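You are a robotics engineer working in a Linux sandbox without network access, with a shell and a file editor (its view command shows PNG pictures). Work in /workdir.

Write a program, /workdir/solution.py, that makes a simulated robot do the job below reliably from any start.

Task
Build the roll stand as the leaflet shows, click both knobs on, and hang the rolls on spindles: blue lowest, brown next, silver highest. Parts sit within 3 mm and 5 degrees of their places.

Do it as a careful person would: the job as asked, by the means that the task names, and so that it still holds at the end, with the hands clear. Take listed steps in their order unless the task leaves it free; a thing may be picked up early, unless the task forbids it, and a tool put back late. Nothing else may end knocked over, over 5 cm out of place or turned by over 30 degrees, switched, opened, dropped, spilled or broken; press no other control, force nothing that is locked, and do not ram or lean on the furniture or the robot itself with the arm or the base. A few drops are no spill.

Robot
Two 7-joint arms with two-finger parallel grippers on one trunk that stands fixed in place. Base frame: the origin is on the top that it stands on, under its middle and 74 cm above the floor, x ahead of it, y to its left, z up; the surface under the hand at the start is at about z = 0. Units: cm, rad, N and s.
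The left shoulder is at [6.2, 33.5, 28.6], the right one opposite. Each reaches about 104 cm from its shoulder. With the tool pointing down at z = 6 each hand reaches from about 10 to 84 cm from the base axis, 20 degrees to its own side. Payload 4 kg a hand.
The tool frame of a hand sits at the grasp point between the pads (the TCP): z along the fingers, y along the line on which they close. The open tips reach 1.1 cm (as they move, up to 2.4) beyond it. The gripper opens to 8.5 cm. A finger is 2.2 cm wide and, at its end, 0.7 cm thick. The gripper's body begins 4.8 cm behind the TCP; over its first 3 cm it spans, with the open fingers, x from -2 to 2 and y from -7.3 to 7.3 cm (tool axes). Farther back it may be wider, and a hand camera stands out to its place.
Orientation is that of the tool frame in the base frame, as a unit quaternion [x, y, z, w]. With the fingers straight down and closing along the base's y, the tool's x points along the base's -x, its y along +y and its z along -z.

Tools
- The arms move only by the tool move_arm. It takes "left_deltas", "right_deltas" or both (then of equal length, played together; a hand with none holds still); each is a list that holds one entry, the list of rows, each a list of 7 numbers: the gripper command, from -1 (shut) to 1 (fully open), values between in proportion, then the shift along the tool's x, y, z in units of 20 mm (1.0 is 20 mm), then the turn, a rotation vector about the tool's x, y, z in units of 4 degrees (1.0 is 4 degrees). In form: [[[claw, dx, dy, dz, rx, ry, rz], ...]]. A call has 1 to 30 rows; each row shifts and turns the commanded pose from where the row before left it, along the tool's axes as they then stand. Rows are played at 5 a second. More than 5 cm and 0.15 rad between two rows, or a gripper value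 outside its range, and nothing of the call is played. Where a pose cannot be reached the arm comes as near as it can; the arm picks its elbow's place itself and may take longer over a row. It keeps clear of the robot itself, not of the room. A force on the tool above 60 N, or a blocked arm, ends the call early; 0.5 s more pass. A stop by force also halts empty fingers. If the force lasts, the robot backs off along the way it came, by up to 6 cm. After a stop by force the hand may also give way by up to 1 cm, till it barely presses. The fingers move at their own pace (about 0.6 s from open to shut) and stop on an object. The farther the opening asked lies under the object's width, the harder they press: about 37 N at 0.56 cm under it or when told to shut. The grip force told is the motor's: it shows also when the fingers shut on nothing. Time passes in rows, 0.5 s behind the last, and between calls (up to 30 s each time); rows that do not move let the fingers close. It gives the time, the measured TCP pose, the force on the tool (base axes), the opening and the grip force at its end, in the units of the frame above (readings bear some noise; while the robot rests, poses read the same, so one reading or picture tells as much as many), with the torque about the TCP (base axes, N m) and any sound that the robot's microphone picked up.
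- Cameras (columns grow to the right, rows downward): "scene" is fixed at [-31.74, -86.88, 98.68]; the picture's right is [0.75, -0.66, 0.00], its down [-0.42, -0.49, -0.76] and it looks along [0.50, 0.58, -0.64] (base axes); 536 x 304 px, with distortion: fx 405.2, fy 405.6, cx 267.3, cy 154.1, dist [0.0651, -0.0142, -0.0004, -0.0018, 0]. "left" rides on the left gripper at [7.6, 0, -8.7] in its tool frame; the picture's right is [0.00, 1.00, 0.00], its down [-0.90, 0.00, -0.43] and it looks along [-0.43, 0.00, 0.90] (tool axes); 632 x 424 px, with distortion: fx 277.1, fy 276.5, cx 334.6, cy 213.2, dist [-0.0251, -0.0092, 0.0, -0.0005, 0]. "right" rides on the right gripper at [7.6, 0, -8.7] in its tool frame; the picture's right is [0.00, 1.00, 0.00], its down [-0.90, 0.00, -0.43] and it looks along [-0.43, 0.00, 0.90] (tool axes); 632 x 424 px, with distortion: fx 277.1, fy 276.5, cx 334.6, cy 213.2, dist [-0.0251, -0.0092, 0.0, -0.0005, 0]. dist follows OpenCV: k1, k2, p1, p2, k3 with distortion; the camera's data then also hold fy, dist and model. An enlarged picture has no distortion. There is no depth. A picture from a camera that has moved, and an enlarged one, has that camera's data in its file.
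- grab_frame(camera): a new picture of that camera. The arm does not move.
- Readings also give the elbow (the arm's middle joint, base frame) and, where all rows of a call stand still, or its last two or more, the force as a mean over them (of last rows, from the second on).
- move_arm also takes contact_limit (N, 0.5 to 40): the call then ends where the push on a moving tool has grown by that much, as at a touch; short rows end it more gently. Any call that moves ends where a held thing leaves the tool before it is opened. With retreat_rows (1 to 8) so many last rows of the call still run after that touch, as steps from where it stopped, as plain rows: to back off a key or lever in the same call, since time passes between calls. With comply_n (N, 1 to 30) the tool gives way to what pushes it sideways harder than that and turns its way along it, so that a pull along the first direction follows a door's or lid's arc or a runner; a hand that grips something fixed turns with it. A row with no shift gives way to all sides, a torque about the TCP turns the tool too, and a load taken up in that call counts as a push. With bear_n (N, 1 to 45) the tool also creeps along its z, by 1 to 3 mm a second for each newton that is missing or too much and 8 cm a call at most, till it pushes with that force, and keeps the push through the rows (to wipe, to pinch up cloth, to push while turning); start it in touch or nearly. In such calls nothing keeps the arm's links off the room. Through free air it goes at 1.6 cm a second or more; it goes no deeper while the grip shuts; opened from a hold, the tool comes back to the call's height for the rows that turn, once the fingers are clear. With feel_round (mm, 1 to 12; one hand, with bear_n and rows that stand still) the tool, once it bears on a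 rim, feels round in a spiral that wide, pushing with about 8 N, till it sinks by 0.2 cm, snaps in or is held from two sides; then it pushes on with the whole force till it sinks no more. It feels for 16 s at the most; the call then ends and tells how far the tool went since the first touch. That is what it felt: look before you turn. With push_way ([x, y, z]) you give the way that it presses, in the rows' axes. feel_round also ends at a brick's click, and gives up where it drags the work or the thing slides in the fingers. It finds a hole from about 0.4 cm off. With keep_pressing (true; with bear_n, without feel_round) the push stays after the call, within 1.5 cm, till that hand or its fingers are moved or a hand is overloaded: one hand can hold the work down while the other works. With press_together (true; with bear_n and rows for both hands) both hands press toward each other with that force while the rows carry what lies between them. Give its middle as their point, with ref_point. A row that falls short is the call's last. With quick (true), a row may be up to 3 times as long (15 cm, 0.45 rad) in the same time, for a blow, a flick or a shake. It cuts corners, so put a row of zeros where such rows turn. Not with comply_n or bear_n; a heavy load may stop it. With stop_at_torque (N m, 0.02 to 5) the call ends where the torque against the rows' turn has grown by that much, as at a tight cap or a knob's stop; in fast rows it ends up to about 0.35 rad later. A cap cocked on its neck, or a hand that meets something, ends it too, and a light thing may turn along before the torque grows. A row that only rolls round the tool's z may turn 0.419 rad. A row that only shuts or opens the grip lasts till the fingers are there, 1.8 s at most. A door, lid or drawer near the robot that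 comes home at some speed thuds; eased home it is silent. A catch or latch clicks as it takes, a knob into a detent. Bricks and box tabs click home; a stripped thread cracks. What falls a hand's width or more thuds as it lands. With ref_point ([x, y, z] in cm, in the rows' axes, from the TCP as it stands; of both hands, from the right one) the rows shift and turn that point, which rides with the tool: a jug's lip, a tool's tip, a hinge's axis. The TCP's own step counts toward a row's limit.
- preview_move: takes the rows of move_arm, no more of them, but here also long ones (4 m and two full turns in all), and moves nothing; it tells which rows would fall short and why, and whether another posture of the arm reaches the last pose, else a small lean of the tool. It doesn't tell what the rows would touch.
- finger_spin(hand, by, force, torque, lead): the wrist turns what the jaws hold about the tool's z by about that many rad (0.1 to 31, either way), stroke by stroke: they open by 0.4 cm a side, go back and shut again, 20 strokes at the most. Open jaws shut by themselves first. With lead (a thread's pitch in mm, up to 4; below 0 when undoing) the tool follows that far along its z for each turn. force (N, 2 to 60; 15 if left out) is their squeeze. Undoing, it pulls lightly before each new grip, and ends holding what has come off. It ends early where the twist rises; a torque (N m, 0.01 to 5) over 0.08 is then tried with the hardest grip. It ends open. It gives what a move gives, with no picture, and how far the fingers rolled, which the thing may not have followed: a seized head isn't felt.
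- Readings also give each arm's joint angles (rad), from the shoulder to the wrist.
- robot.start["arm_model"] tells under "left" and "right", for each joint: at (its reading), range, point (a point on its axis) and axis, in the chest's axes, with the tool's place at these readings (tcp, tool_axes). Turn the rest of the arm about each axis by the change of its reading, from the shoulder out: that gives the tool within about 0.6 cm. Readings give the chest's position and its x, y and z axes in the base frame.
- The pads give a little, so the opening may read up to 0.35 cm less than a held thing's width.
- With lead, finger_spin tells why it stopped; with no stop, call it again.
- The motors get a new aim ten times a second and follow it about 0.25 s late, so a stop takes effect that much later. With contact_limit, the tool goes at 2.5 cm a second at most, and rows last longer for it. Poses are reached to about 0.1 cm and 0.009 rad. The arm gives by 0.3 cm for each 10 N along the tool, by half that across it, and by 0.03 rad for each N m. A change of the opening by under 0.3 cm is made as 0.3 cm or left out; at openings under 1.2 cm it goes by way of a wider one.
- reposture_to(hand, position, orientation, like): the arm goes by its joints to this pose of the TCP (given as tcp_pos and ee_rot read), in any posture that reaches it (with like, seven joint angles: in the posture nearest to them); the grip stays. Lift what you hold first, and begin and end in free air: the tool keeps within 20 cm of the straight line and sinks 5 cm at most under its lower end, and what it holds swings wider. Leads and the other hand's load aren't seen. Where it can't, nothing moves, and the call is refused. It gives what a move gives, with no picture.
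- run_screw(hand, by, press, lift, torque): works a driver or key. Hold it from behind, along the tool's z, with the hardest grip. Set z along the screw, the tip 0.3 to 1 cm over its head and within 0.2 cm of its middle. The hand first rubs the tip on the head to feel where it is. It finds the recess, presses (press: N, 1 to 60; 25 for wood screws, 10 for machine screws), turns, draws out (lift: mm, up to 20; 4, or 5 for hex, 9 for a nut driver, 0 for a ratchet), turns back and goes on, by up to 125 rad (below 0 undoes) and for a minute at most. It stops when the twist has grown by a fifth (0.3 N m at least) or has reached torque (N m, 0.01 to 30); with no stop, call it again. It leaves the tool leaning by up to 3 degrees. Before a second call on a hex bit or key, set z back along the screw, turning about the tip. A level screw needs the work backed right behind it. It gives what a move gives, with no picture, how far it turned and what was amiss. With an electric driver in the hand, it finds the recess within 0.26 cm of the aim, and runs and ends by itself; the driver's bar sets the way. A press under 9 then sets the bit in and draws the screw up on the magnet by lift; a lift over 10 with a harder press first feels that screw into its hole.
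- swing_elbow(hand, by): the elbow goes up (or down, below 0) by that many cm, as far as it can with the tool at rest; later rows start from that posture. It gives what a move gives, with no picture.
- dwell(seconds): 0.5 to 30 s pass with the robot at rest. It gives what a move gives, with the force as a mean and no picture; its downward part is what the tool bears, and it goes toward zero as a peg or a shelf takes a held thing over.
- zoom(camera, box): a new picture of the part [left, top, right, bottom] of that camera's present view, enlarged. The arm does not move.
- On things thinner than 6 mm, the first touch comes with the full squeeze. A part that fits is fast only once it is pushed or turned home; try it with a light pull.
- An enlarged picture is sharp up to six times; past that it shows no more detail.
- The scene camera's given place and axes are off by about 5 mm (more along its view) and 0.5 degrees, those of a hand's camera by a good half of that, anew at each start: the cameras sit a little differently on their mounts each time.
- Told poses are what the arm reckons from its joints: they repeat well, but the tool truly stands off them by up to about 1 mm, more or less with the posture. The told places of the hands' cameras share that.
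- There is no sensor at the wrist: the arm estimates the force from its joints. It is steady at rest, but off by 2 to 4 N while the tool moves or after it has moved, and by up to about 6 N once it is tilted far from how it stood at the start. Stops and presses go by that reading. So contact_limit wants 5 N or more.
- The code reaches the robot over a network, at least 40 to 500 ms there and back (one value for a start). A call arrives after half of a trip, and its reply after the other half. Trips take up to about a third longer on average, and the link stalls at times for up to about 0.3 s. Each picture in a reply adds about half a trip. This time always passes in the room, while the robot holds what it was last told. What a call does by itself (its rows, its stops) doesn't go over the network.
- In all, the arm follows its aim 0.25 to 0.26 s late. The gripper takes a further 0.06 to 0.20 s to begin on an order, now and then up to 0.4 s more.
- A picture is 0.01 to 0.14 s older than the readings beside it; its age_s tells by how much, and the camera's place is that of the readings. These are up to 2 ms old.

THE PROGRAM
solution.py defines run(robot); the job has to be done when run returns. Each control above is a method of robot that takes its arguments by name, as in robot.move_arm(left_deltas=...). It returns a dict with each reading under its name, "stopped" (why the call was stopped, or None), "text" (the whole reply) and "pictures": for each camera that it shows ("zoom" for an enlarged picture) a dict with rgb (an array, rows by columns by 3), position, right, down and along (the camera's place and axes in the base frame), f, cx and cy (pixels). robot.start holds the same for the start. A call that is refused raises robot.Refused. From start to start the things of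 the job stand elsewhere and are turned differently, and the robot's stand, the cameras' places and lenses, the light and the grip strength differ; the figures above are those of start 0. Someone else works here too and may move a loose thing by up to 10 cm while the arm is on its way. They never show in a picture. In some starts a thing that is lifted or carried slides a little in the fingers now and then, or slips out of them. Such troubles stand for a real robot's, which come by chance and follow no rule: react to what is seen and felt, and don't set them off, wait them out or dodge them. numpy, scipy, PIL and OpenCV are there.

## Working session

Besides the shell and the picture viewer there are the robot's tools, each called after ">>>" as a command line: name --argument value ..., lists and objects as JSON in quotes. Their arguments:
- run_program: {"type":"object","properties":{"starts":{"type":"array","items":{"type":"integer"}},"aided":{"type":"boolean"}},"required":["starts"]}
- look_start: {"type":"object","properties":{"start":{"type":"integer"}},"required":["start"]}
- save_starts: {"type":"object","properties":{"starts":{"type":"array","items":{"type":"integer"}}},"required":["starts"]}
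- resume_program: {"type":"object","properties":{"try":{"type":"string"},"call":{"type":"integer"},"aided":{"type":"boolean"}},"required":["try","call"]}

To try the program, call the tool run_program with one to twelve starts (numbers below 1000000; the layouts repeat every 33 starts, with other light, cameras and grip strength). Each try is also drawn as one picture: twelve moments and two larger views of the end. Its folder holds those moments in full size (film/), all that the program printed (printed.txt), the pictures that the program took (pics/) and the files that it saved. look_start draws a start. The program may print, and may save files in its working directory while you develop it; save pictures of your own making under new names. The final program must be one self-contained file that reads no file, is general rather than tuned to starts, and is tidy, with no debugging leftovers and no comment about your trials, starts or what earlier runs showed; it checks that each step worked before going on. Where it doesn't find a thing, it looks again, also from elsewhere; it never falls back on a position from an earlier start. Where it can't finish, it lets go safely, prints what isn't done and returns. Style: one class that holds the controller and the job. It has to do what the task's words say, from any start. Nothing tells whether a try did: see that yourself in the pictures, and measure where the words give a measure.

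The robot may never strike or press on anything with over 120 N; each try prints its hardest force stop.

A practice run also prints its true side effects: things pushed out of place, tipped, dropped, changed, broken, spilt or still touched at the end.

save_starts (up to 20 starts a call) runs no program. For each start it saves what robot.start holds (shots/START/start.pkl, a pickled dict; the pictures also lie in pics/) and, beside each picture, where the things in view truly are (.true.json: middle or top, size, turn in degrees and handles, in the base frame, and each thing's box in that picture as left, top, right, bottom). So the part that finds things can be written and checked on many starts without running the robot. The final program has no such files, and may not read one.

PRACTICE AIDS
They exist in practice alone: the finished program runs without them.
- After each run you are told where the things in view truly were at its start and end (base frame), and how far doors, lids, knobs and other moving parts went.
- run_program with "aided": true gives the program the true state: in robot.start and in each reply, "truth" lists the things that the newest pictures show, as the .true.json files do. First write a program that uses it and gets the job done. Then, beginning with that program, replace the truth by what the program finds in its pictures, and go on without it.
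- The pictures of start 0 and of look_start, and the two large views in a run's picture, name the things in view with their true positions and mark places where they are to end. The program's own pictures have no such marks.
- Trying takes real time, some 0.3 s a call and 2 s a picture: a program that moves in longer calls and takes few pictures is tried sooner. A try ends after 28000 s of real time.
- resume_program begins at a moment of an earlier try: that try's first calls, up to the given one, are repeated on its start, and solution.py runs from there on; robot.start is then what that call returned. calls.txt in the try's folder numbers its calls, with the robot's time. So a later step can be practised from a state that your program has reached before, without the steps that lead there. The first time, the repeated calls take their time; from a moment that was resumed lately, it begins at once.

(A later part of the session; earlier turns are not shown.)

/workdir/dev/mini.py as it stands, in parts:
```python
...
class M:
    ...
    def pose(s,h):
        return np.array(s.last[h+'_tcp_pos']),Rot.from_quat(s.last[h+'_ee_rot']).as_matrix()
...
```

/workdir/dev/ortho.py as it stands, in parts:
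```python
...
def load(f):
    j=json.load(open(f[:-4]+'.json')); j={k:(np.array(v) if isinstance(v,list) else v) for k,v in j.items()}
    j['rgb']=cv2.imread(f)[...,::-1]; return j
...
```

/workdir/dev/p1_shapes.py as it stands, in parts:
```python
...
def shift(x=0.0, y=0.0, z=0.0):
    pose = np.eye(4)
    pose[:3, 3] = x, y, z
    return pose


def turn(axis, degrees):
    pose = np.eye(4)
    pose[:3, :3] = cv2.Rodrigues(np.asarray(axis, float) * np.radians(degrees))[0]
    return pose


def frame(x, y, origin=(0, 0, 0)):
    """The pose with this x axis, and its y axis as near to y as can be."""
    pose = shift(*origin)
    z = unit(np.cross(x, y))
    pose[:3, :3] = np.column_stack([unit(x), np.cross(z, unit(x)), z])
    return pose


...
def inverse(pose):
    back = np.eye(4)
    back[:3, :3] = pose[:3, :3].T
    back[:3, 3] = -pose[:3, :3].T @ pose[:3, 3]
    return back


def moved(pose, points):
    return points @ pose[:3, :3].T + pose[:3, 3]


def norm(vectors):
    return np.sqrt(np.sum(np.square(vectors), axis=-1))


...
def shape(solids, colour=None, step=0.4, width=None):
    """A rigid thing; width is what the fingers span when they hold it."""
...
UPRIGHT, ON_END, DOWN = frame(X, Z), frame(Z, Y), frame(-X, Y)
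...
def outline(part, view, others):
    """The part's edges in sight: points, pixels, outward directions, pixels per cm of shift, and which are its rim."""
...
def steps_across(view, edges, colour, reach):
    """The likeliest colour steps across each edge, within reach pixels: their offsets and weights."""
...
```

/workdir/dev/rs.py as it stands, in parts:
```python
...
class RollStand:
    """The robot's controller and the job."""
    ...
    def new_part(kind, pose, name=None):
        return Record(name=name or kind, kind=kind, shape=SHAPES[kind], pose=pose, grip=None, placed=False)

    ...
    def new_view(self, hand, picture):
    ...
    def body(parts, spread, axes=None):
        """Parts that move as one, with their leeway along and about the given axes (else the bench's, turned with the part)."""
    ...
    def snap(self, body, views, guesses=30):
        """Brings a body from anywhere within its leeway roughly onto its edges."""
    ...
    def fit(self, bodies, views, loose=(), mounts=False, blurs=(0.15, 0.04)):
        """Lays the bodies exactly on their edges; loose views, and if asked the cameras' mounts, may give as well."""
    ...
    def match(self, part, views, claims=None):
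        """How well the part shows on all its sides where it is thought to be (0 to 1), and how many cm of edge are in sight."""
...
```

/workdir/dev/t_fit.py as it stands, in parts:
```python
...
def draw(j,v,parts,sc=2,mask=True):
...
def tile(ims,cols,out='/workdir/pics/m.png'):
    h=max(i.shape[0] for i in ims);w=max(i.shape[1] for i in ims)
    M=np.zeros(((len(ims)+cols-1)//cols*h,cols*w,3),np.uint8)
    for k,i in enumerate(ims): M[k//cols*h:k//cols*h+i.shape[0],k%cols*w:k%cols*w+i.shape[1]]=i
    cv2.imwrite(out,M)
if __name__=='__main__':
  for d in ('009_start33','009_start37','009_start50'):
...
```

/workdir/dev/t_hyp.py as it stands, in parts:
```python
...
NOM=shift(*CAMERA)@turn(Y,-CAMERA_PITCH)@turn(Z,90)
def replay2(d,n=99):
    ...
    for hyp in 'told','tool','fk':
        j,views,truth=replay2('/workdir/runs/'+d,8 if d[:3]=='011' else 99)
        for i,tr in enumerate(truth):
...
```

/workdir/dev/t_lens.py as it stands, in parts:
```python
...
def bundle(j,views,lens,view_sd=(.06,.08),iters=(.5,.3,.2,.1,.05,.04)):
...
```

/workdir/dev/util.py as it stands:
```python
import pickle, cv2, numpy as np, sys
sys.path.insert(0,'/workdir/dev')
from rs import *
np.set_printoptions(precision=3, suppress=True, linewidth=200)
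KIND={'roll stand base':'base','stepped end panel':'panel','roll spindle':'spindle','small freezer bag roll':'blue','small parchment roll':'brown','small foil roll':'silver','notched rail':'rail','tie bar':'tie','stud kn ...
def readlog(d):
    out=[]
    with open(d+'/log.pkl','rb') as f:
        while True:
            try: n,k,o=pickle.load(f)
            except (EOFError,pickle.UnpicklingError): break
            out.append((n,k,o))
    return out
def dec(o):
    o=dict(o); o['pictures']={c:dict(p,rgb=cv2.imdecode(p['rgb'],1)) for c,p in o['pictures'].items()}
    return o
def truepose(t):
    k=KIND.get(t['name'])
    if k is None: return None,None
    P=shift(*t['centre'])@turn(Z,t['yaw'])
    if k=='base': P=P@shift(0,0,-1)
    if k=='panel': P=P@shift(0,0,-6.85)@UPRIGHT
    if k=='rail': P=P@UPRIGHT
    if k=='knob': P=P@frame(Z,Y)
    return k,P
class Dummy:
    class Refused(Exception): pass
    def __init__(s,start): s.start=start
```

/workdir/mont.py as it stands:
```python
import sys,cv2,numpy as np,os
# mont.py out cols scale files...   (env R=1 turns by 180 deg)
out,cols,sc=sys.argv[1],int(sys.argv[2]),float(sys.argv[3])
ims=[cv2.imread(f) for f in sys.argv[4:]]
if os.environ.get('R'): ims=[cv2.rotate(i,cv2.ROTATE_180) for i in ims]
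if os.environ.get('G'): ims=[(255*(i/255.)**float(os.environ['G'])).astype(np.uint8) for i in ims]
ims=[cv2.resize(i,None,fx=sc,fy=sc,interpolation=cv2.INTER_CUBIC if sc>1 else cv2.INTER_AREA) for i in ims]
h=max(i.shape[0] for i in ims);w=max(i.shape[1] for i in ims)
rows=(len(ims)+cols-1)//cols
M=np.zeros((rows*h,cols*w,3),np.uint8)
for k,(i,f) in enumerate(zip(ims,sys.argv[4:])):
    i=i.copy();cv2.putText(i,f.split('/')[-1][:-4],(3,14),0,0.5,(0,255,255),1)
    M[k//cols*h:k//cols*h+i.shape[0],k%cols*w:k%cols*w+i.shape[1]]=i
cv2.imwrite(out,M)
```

```bash
cd /workdir/dev && cat > t_res.py <<'EOF'
from t_hyp import *
import collections
acc=collections.defaultdict(list)
for d in sys.argv[1:]:
    j,views,truth=replay2('/workdir/runs/'+d,9 if d[:3]=='011' else 99)
    for i,tr in enumerate(truth):
        k,P=truepose(tr)
        if k and k not in('silver',) and tr['tilt'] in (0,10): j.parts[k+str(i)]=j.new_part(k,P)
    for v in views: v.told=v.pose=v.tool@NOM
    g,L,b=bundle(j,views,0,(.15,.15))
    for v in views:
        for p in j.parts.values():
            e=outline(p,v,j.parts.values())
            if len(e.points)<4: continue
            pl,w=steps_across(v,e,p.shape.colour,4); k=np.argmax(w*np.exp(-.5*(pl/1.2)**2),1); i=np.arange(len(k)); pl,w=pl[i,k],w[i,k]
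            loc=moved(inverse(p.pose),e.points); gl=e.gain@p.pose[:3,:3]
            for q,gg,a,ww,r in zip(loc,gl,pl,w,e.rim):
                if ww<.3 or abs(a)>2: continue
                x,y,z=q; key=None
                if p.kind=='base':
                    key=('slot '+('end' if abs(y)>6.04 else 'outer' if abs(x)>11.4 else 'inner') if abs(y)<6.1 and abs(x)<12.5 else 'x' if abs(x)>13.49 else 'y' if abs(y)>10.99 else 'corner')+f' z{z:.1f}'
                elif p.kind=='tie': key=('hole' if abs(y)<.6 and abs(x)<12.2 else 'end' if abs(x)>13.29 else 'side' if abs(y)>1.39 else 'corner')+f' z{z:.1f}'
                elif p.kind=='rail': key=('end' if abs(x)>13.29 else 'top' if y>1.49 else 'bottom' if y<-1.49 else 'notch')
                elif p.kind=='panel': key=('front' if x<-10.49 else 'back' if x>10.49 else 'stud' if y>12.61 else 'post' if y>12.59 else 'foot' if y<.01 else 'top')
                elif p.kind=='knob': key=f'x{x:.1f}' if min(abs(x-np.array([-1.05,.6,1.05])))<.01 else 'side' if x<.6 else 'cone'
                elif p.kind=='spindle': key='shaft' if abs(x)<10.19 else 'neck' if 10.51<abs(x)<12.29 else 'head' if 12.61<abs(x)<14.19 else f'x{abs(x):.1f}' if abs(x*10-round(x*10))<1e-3 else 'cone'
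                else: key='side' if abs(x)<9.99 else 'end' if np.hypot(y,z)>1.5 else 'bore'
                acc[p.kind,key,'rim' if r else 'crease'].append((a/norm(gg),a))
for k in sorted(acc):
    v=np.array(acc[k])
    if len(v)>60: print(*k,len(v),f'{np.median(v[:,0]):.3f} ({np.median(v[:,1]):.2f}px sd {v[:,1].std():.2f})',end=' | ')
EOF
python3 t_res.py 010_start48 010_start45 010_start60 009_start33 009_start37 011_start66 011_start38
```

```text
base corner z-0.0 rim 66 -0.038 (-0.24px sd 0.32) | base corner z2.0 crease 146 0.050 (0.33px sd 0.40) | base corner z2.0 rim 635 0.025 (0.20px sd 0.23) | base slot end z0.9 rim 193 0.106 (0.74px sd 0.91) | base slot end z1.2 crease 67 -0.174 (-1.24px sd 0.65) | base slot end z2.0 crease 473 -0.044 (-0.34px sd 0.23) | base slot end z2.0 rim 193 -0.040 (-0.29px sd 0.20) | base slot inner z0.9 crease 133 0.007 (0.05px sd 0.24) | base slot inner z0.9 rim 547 0.103 (0.68px sd 0.67) | base slot inner z2.0 crease 654 -0.035 (-0.23px sd 0.20) | base slot inner z2.0 rim 2224 -0.074 (-0.60px sd 0.28) | base slot outer z0.9 rim 1773 0.004 (0.03px sd 0.76) | base slot outer z2.0 crease 2140 0.045 (0.38px sd 0.23) | base slot outer z2.0 rim 673 0.038 (0.25px sd 0.23) | base x z-0.0 rim 497 -0.055 (-0.35px sd 0.32) | base x z0.0 rim 312 -0.080 (-0.50px sd 0.65) | base x z2.0 crease 903 0.080 (0.52px sd 0.34) | base x z2.0 rim 3372 0.032 (0.26px sd 0.18) | base y z-0.0 rim 310 -0.045 (-0.26px sd 0.33) | base y z0.0 rim 335 -0.043 (-0.25px sd 0.73) | base y z2.0 crease 898 0.033 (0.22px sd 0.29) | base y z2.0 rim 4787 0.021 (0.17px sd 0.18) | blue end crease 279 0.000 (0.00px sd 0.64) | blue end rim 600 -0.005 (-0.03px sd 0.32) | blue side rim 3311 0.015 (0.10px sd 0.46) | brown bore crease 272 0.015 (0.13px sd 0.45) | brown bore rim 361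 0.047 (0.48px sd 0.41) | brown end crease 357 0.070 (0.67px sd 0.98) | brown end rim 1078 -0.015 (-0.13px sd 0.29) | brown side rim 3425 0.049 (0.35px sd 0.31) | knob cone rim 208 -0.044 (-0.40px sd 0.16) | knob side rim 1183 -0.039 (-0.26px sd 0.22) | knob x-1.0 rim 398 -0.116 (-0.83px sd 0.40) | knob x-1.1 rim 622 -0.112 (-0.80px sd 0.31) | knob x0.6 crease 946 0.011 (0.08px sd 0.52) | knob x0.6 rim 1129 -0.053 (-0.35px sd 0.24) | knob x1.0 crease 875 0.012 (0.09px sd 0.78) | knob x1.0 rim 138 -0.058 (-0.53px sd 0.19) | knob x1.1 crease 430 0.001 (0.01px sd 0.71) | knob x1.1 rim 80 -0.061 (-0.53px sd 0.17) | panel back crease 1864 0.004 (0.04px sd 0.34) | panel back rim 3012 -0.003 (-0.03px sd 0.29) | panel foot rim 2868 -0.015 (-0.10px sd 0.54) | panel front rim 344 -0.015 (-0.10px sd 0.34) | panel post crease 199 0.016 (0.16px sd 0.53) | panel post rim 379 -0.024 (-0.24px sd 0.67) | panel stud crease 221 0.002 (0.03px sd 0.88) | panel stud rim 141 -0.029 (-0.30px sd 0.66) | panel top crease 4004 0.019 (0.15px sd 0.67) | panel top rim 4114 -0.004 (-0.04px sd 0.49) | rail bottom rim 1470 -0.073 (-0.50px sd 0.59) | rail end crease 104 0.034 (0.30px sd 0.60) | rail end rim 511 0.007 (0.05px sd 0.28) | rail notch rim 320 -0.025 (-0.17px sd 0.68) | rail top crease 1731 0.023 (0.19px sd 0.20) | rail top rim 1683 -0.017 (-0.13px sd 0.28) | spindle cone rim 935 -0.040 (-0.24px sd 0.63) | spindle head rim 1817 -0.079 (-0.53px sd 0.41) | spindle neck rim 2170 -0.040 (-0.28px sd 0.32) | spindle shaft rim 11630 -0.066 (-0.43px sd 0.28) | spindle x10.2 crease 554 -0.014 (-0.11px sd 0.43) | spindle x10.2 rim 201 -0.076 (-0.52px sd 0.65) | spindle x10.5 crease 815 -0.032 (-0.25px sd 0.71) | spindle x10.5 rim 304 -0.004 (-0.03px sd 0.41) | spindle x12.3 crease 423 -0.085 (-0.56px sd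 0.75) | spindle x12.3 rim 296 0.091 (0.85px sd 0.64) | spindle x12.6 crease 331 0.018 (0.11px sd 0.38) | spindle x12.6 rim 457 -0.012 (-0.08px sd 0.62) | spindle x14.2 crease 323 0.210 (1.32px sd 0.60) | spindle x14.2 rim 202 -0.049 (-0.35px sd 0.64) | spindle x14.5 crease 598 0.041 (0.37px sd 0.36) | spindle x14.5 rim 623 0.045 (0.29px sd 0.61) | tie corner z-0.5 rim 154 -0.004 (-0.03px sd 0.38) | tie corner z0.5 crease 220 0.025 (0.20px sd 0.52) | tie corner z0.5 rim 213 0.017 (0.11px sd 0.28) | tie end z-0.5 rim 87 0.030 (0.32px sd 0.54) | tie end z0.5 crease 176 0.033 (0.30px sd 0.30) | tie end z0.5 rim 167 0.049 (0.32px sd 0.18) | tie hole z-0.5 rim 101 -0.219 (-1.33px sd 0.72) | tie hole z0.5 crease 466 0.035 (0.24px sd 0.34) | tie hole z0.5 rim 502 0.055 (0.42px sd 0.33) | tie side z-0.5 rim 2178 0.006 (0.04px sd 0.30) | tie side z0.5 crease 2289 -0.010 (-0.07px sd 0.68) | tie side z0.5 rim 2144 0.007 (0.05px sd 0.21) | 
```

```bash
cd /workdir && ls runs/011_start38/pics | grep png | tr '\n' ' '
```

```text
000_left.png 000_right.png 000_scene.png 002_left.png 005_right.png 010_right.png 013_right.png 015_right.png 018_left.png 020_left.png 023_left.png 028_left.png 036_left.png 041_left.png 046_left.png 050_left.png 052_left.png 056_left.png 061_left.png 066_left.png 073_left.png 076_left.png 080_left.png 084_left.png 087_left.png 089_left.png 094_left.png 099_right.png 106_right.png 108_right.png 113_right.png 117_right.png 119_right.png 122_right.png 126_right.png 131_right.png 137_right.png 141_right.png 145_right.png 150_right.png 152_right.png 154_right.png 158_right.png 
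```

```bash
cd /workdir && python3 mont.py pics/m.png 6 .42 $(ls runs/00[5678]*/pics/*zoom*.png); ls runs/00[5678]*/pics/*zoom*.png | tr '\n' ' '
```

```text
runs/005_start5/pics/004_zoom.png runs/005_start5/pics/006_zoom.png runs/005_start5/pics/008_zoom.png runs/005_start5/pics/010_zoom.png runs/005_start5/pics/012_zoom.png runs/005_start5/pics/015_zoom.png runs/005_start5/pics/017_zoom.png runs/005_start5/pics/019_zoom.png runs/005_start5/pics/022_zoom.png runs/005_start5/pics/027_zoom.png runs/006_start5/pics/005_zoom.png runs/006_start5/pics/006_zoom.png runs/006_start5/pics/007_zoom.png runs/006_start5/pics/008_zoom.png runs/006_start5/pics/011_zoom.png runs/006_start5/pics/012_zoom.png runs/006_start5/pics/016_zoom.png runs/006_start5/pics/017_zoom.png runs/006_start5/pics/021_zoom.png runs/006_start5/pics/022_zoom.png runs/006_start5/pics/026_zoom.png runs/006_start5/pics/027_zoom.png runs/006_start5/pics/028_zoom.png runs/006_start5/pics/032_zoom.png runs/006_start5/pics/036_zoom.png runs/007_start5/pics/018_zoom.png runs/007_start5/pics/019_zoom.png runs/007_start5/pics/020_zoom.png runs/007_start5/pics/021_zoom.png runs/007_start5/pics/022_zoom.png runs/008_start17/pics/007_zoom.png runs/008_start17/pics/011_zoom.png runs/008_start17/pics/031_zoom.png runs/008_start17/pics/032_zoom.png runs/008_start17/pics/045_zoom.png runs/008_start17/pics/048_zoom.png runs/008_start17/pics/051_zoom.png runs/008_start17/pics/055_zoom.png 
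```

View /workdir/pics/m.png

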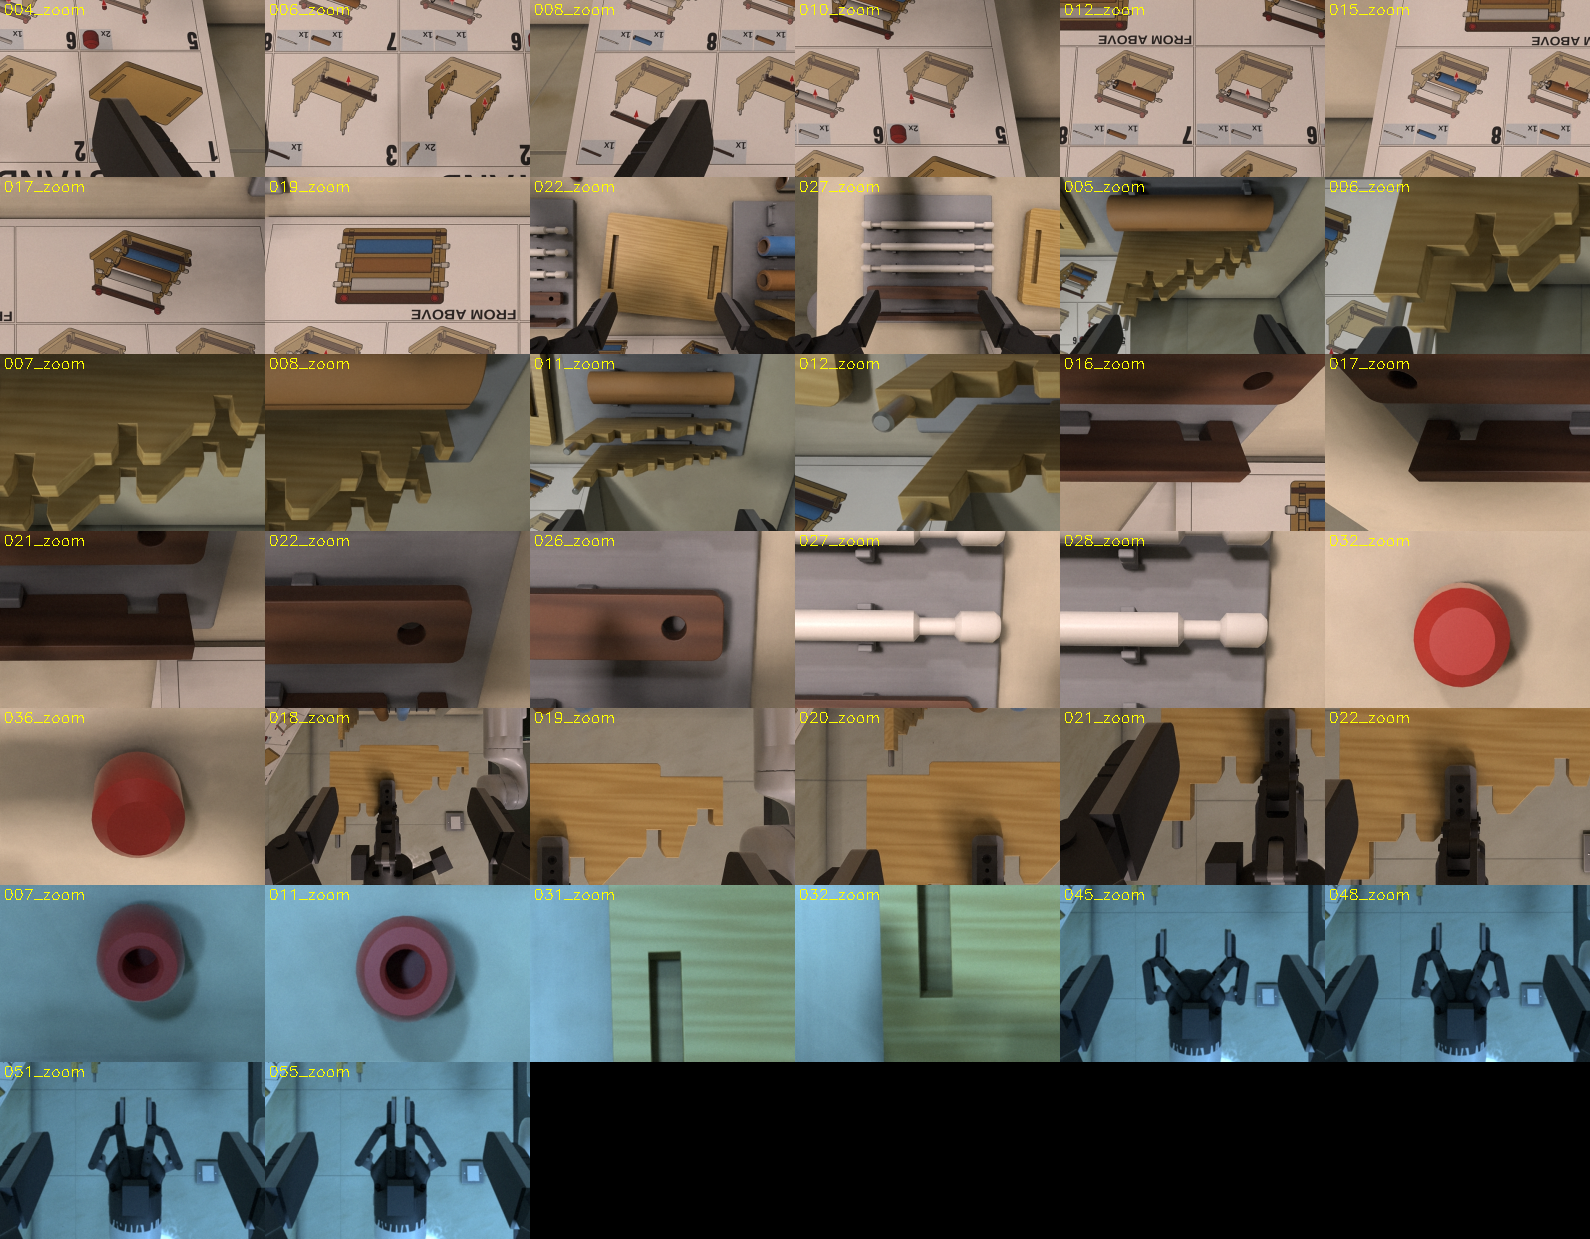

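```bash
cd /workdir/dev && cat > t_dim.py <<'EOF'
from t_fit import *
from ortho import load
import collections
j=RollStand(Dummy(dec(readlog('/workdir/runs/009_start33')[0][2])))
def jv(f,white=None):
    p=load('/workdir/runs/'+f+'.png'); j.white={'left':np.array(white or [0.2,-0.15,5])}
    v=j.new_view('left',p); v.screen[:]=1000; return v
def segs(p,views,piece=0):
    ring=p.shape.solids[piece].rings[0]; acc=collections.defaultdict(list); lathe=not p.shape.solids[piece].span
    if lathe: ring=ring[:len(ring)//2]
    for v in views:
        e=outline(p,v,[]); pl,w=steps_across(v,e,p.shape.colour,12); k=np.argmax(w*np.exp(-.5*(pl/(.12*norm(e.gain))[:,None])**2),1); i=np.arange(len(k)); pl,w=pl[i,k],w[i,k]
        loc=moved(inverse(p.pose),e.points); loc=np.c_[loc[:,0],norm(loc[:,1:])] if lathe else loc[:,:2]
        for q,g,a,ww,r in zip(loc,norm(e.gain),pl,w,e.rim):
            if ww<.3 or not r or abs(a/g)>.25: continue
            A,B=ring,np.roll(ring,-1,0); t=np.clip(np.sum((q-A)*(B-A),1)/np.maximum(np.sum((B-A)**2,1),1e-9),0,1); s=np.argmin(norm(A+t[:,None]*(B-A)-q))
            acc[(tuple(ring[s].round(2).tolist()),tuple(B[s].round(2).tolist())) if .01<t[s]<.99 else (tuple(q.round(2).tolist()),)].append(a/g)
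    print(' | '.join(f"{'-'.join(map(str,k)).replace(' ','')} {np.median(a):+.2f}" for k,a in sorted(acc.items()) if len(a)>1))
def go(kind,views,pose,spread,show=True):
    p=j.new_part(kind,pose)
    for k in (1,.3):
        b=j.body([p],np.array(spread)*k,axes=p.pose.copy()); j.snap(b,views[:1],60)
    b=j.body([p],spread,axes=p.pose.copy()); j.fit([b],views,blurs=(.2,.1,.05,.03)); print(kind,p.pose[:3,3],j.match(p,views)); return p
if __name__=='__main__':
    vs=[jv(f'007_start5/pics/0{k}_zoom') for k in (18,19,20,21,22)]
    v=vs[0]; d=21*v.focal[0]/328
    o=moved(v.pose,np.r_[(np.array([319,107])-v.centre)/v.focal*d,d+.6])
    p=go('panel',vs,frame(-v.pose[:3,0],v.pose[:3,1],o),(.5,.5,1,3,3,2)); segs(p,vs)
    ims=[draw(j,vs[k],[p],1,False) for k in (1,3)]
    vs=[jv(f'006_start5/pics/0{k}_zoom') for k in (27,28)]
    p=go('spindle',vs,shift(33.5,-22,2.6)@turn(Z,90),(.3,.3,.3,.1,.3,.3)); segs(p,vs); ims+=[draw(j,vs[1],[p],1,False)]
    for f,c in (('006_start5/pics/036_zoom',(15.1,-19.8)),):
        vs=[jv(f),jv('006_start5/pics/032_zoom')]; p=go('knob',vs,shift(*c,1.05)@ON_END,(.3,.3,.3,.1,.1,.1)); segs(p,vs); ims+=[draw(j,vs[0],[p],1,False)]
    vs=[jv(f'006_start5/pics/0{k}_zoom') for k in (16,17,21)]
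    p=go('rail',vs,shift(48.8,-22,2.5)@turn(Z,90)@UPRIGHT,(.3,.3,.3,.1,.3,.3)); segs(p,vs); ims+=[draw(j,vs[0],[p],1,False)]
    vs=[jv(f'006_start5/pics/0{k}_zoom') for k in (22,26)]
    p=go('tie',vs,shift(43.6,-22,2.3)@turn(Z,90),(.3,.3,.3,.1,.3,.3)); ims+=[draw(j,vs[1],[p],1,False)]
    tile(ims,3)
EOF
python3 t_dim.py
```

```text
panel [33.111 12.291 18.44 ] (np.float64(0.572214959464527), np.float64(257.09999999999997))
(-10.5,0.0)-(-6.0,0.0) +0.04 | (-10.5,3.5)-(-10.5,0.0) +0.01 | (-9.91,3.5) -0.05 | (-9.91,3.5)-(-10.5,3.5) -0.05 | (-9.79,2.3) +0.01 | (-9.79,2.3)-(-9.79,3.2) -0.01 | (-9.79,3.2)-(-9.91,3.5) -0.03 | (-8.61,2.3)-(-9.79,2.3) -0.05 | (-8.61,3.2)-(-8.61,2.3) +0.03 | (-8.49,3.5)-(-8.61,3.2) +0.00 | (-8.0,3.5)-(-8.49,3.5) -0.05 | (-7.3,5.8)-(-8.0,3.5) -0.01 | (-6.4,5.8)-(-7.3,5.8) -0.04 | (-6.05,3.8)-(-6.05,5.1) -0.00 | (-6.05,5.1)-(-6.4,5.8) -0.01 | (-6.0,-0.8)-(-5.8,-1.0) +0.00 | (-6.0,0.0)-(-6.0,-0.8) +0.02 | (-5.8,-1.0)-(5.8,-1.0) -0.02 | (-4.95,3.8)-(-6.05,3.8) -0.03 | (-4.95,5.1)-(-4.95,3.8) +0.05 | (-4.6,5.8)-(-4.95,5.1) +0.02 | (-3.7,5.8)-(-4.6,5.8) -0.04 | (-1.8,7.8)-(-3.7,5.8) -0.02 | (-0.9,7.8)-(-1.8,7.8) -0.03 | (-0.55,5.8)-(-0.55,7.1) +0.01 | (-0.55,7.1)-(-0.9,7.8) +0.00 | (0.55,5.8)-(-0.55,5.8) -0.02 | (0.55,7.1)-(0.55,5.8) +0.06 | (3.7,9.8)-(1.8,7.8) +0.02 | (4.6,9.8)-(3.7,9.8) -0.01 | (4.95,7.8)-(4.95,9.1) +0.02 | (4.95,9.1)-(4.6,9.8) +0.03 | (5.8,-1.0)-(6.0,-0.8) -0.03 | (6.0,-0.8)-(6.0,0.0) -0.01 | (6.0,0.0)-(10.5,0.0) +0.01 | (6.05,7.8)-(4.95,7.8) -0.01 | (6.05,9.1)-(6.05,7.8) +0.01 | (8.3,9.8)-(6.4,9.8) +0.00 | (8.3,12.6) -0.06 | (8.3,12.6)-(8.3,9.8) -0.01 | (10.5,0.0)-(10.5,12.6) -0.00 | (10.5,12.6)-(8.3,12.6) -0.09
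spindle [ 33.839 -21.941   2.579] (np.float64(0.42736159583732936), np.float64(37.8))
(-10.2,0.8)-(10.2,0.8) -0.01 | (10.05,0.8) -0.01 | (10.2,0.8)-(10.5,0.45) -0.01 | (10.5,0.45)-(12.3,0.45) -0.07 | (12.3,0.45)-(12.6,0.8) +0.03 | (12.6,0.8)-(14.2,0.8) -0.01 | (14.2,0.8)-(14.5,0.5) +0.03 | (14.5,0.5) +0.03
knob [ 15.1  -19.8    1.05] (np.float64(0.0), np.float64(0.0))Traceback (most recent call last):
  File "/workdir/dev/t_dim.py", line 33, in <module>
    vs=[jv(f),jv('006_start5/pics/032_zoom')]; p=go('knob',vs,shift(*c,1.05)@ON_END,(.3,.3,.3,.1,.1,.1)); segs(p,vs); ims+=[draw(j,vs[0],[p],1,False)]
                                                                                                          ~~~~^^^^^^
  File "/workdir/dev/t_dim.py", line 12, in segs
    e=outline(p,v,[]); pl,w=steps_across(v,e,p.shape.colour,12); k=np.argmax(w*np.exp(-.5*(pl/(.12*norm(e.gain))[:,None])**2),1); i=np.arange(len(k)); pl,w=pl[i,k],w[i,k]
                            ~~~~~~~~~~~~^^^^^^^^^^^^^^^^^^^^^^^
  File "/workdir/dev/rs.py", line 482, in steps_across
    before, on, after = [sample(view.image, lines + k * along) for k in (-1, 0, 1)]
                         ~~~~~~^^^^^^^^^^^^^^^^^^^^^^^^^^^^^^^
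  File "/workdir/dev/rs.py", line 427, in sample
    maps = np.float32(pixels).reshape(len(pixels), -1, 2)
ValueError: cannot reshape array of size 0 into shape (0,newaxis,2)
```

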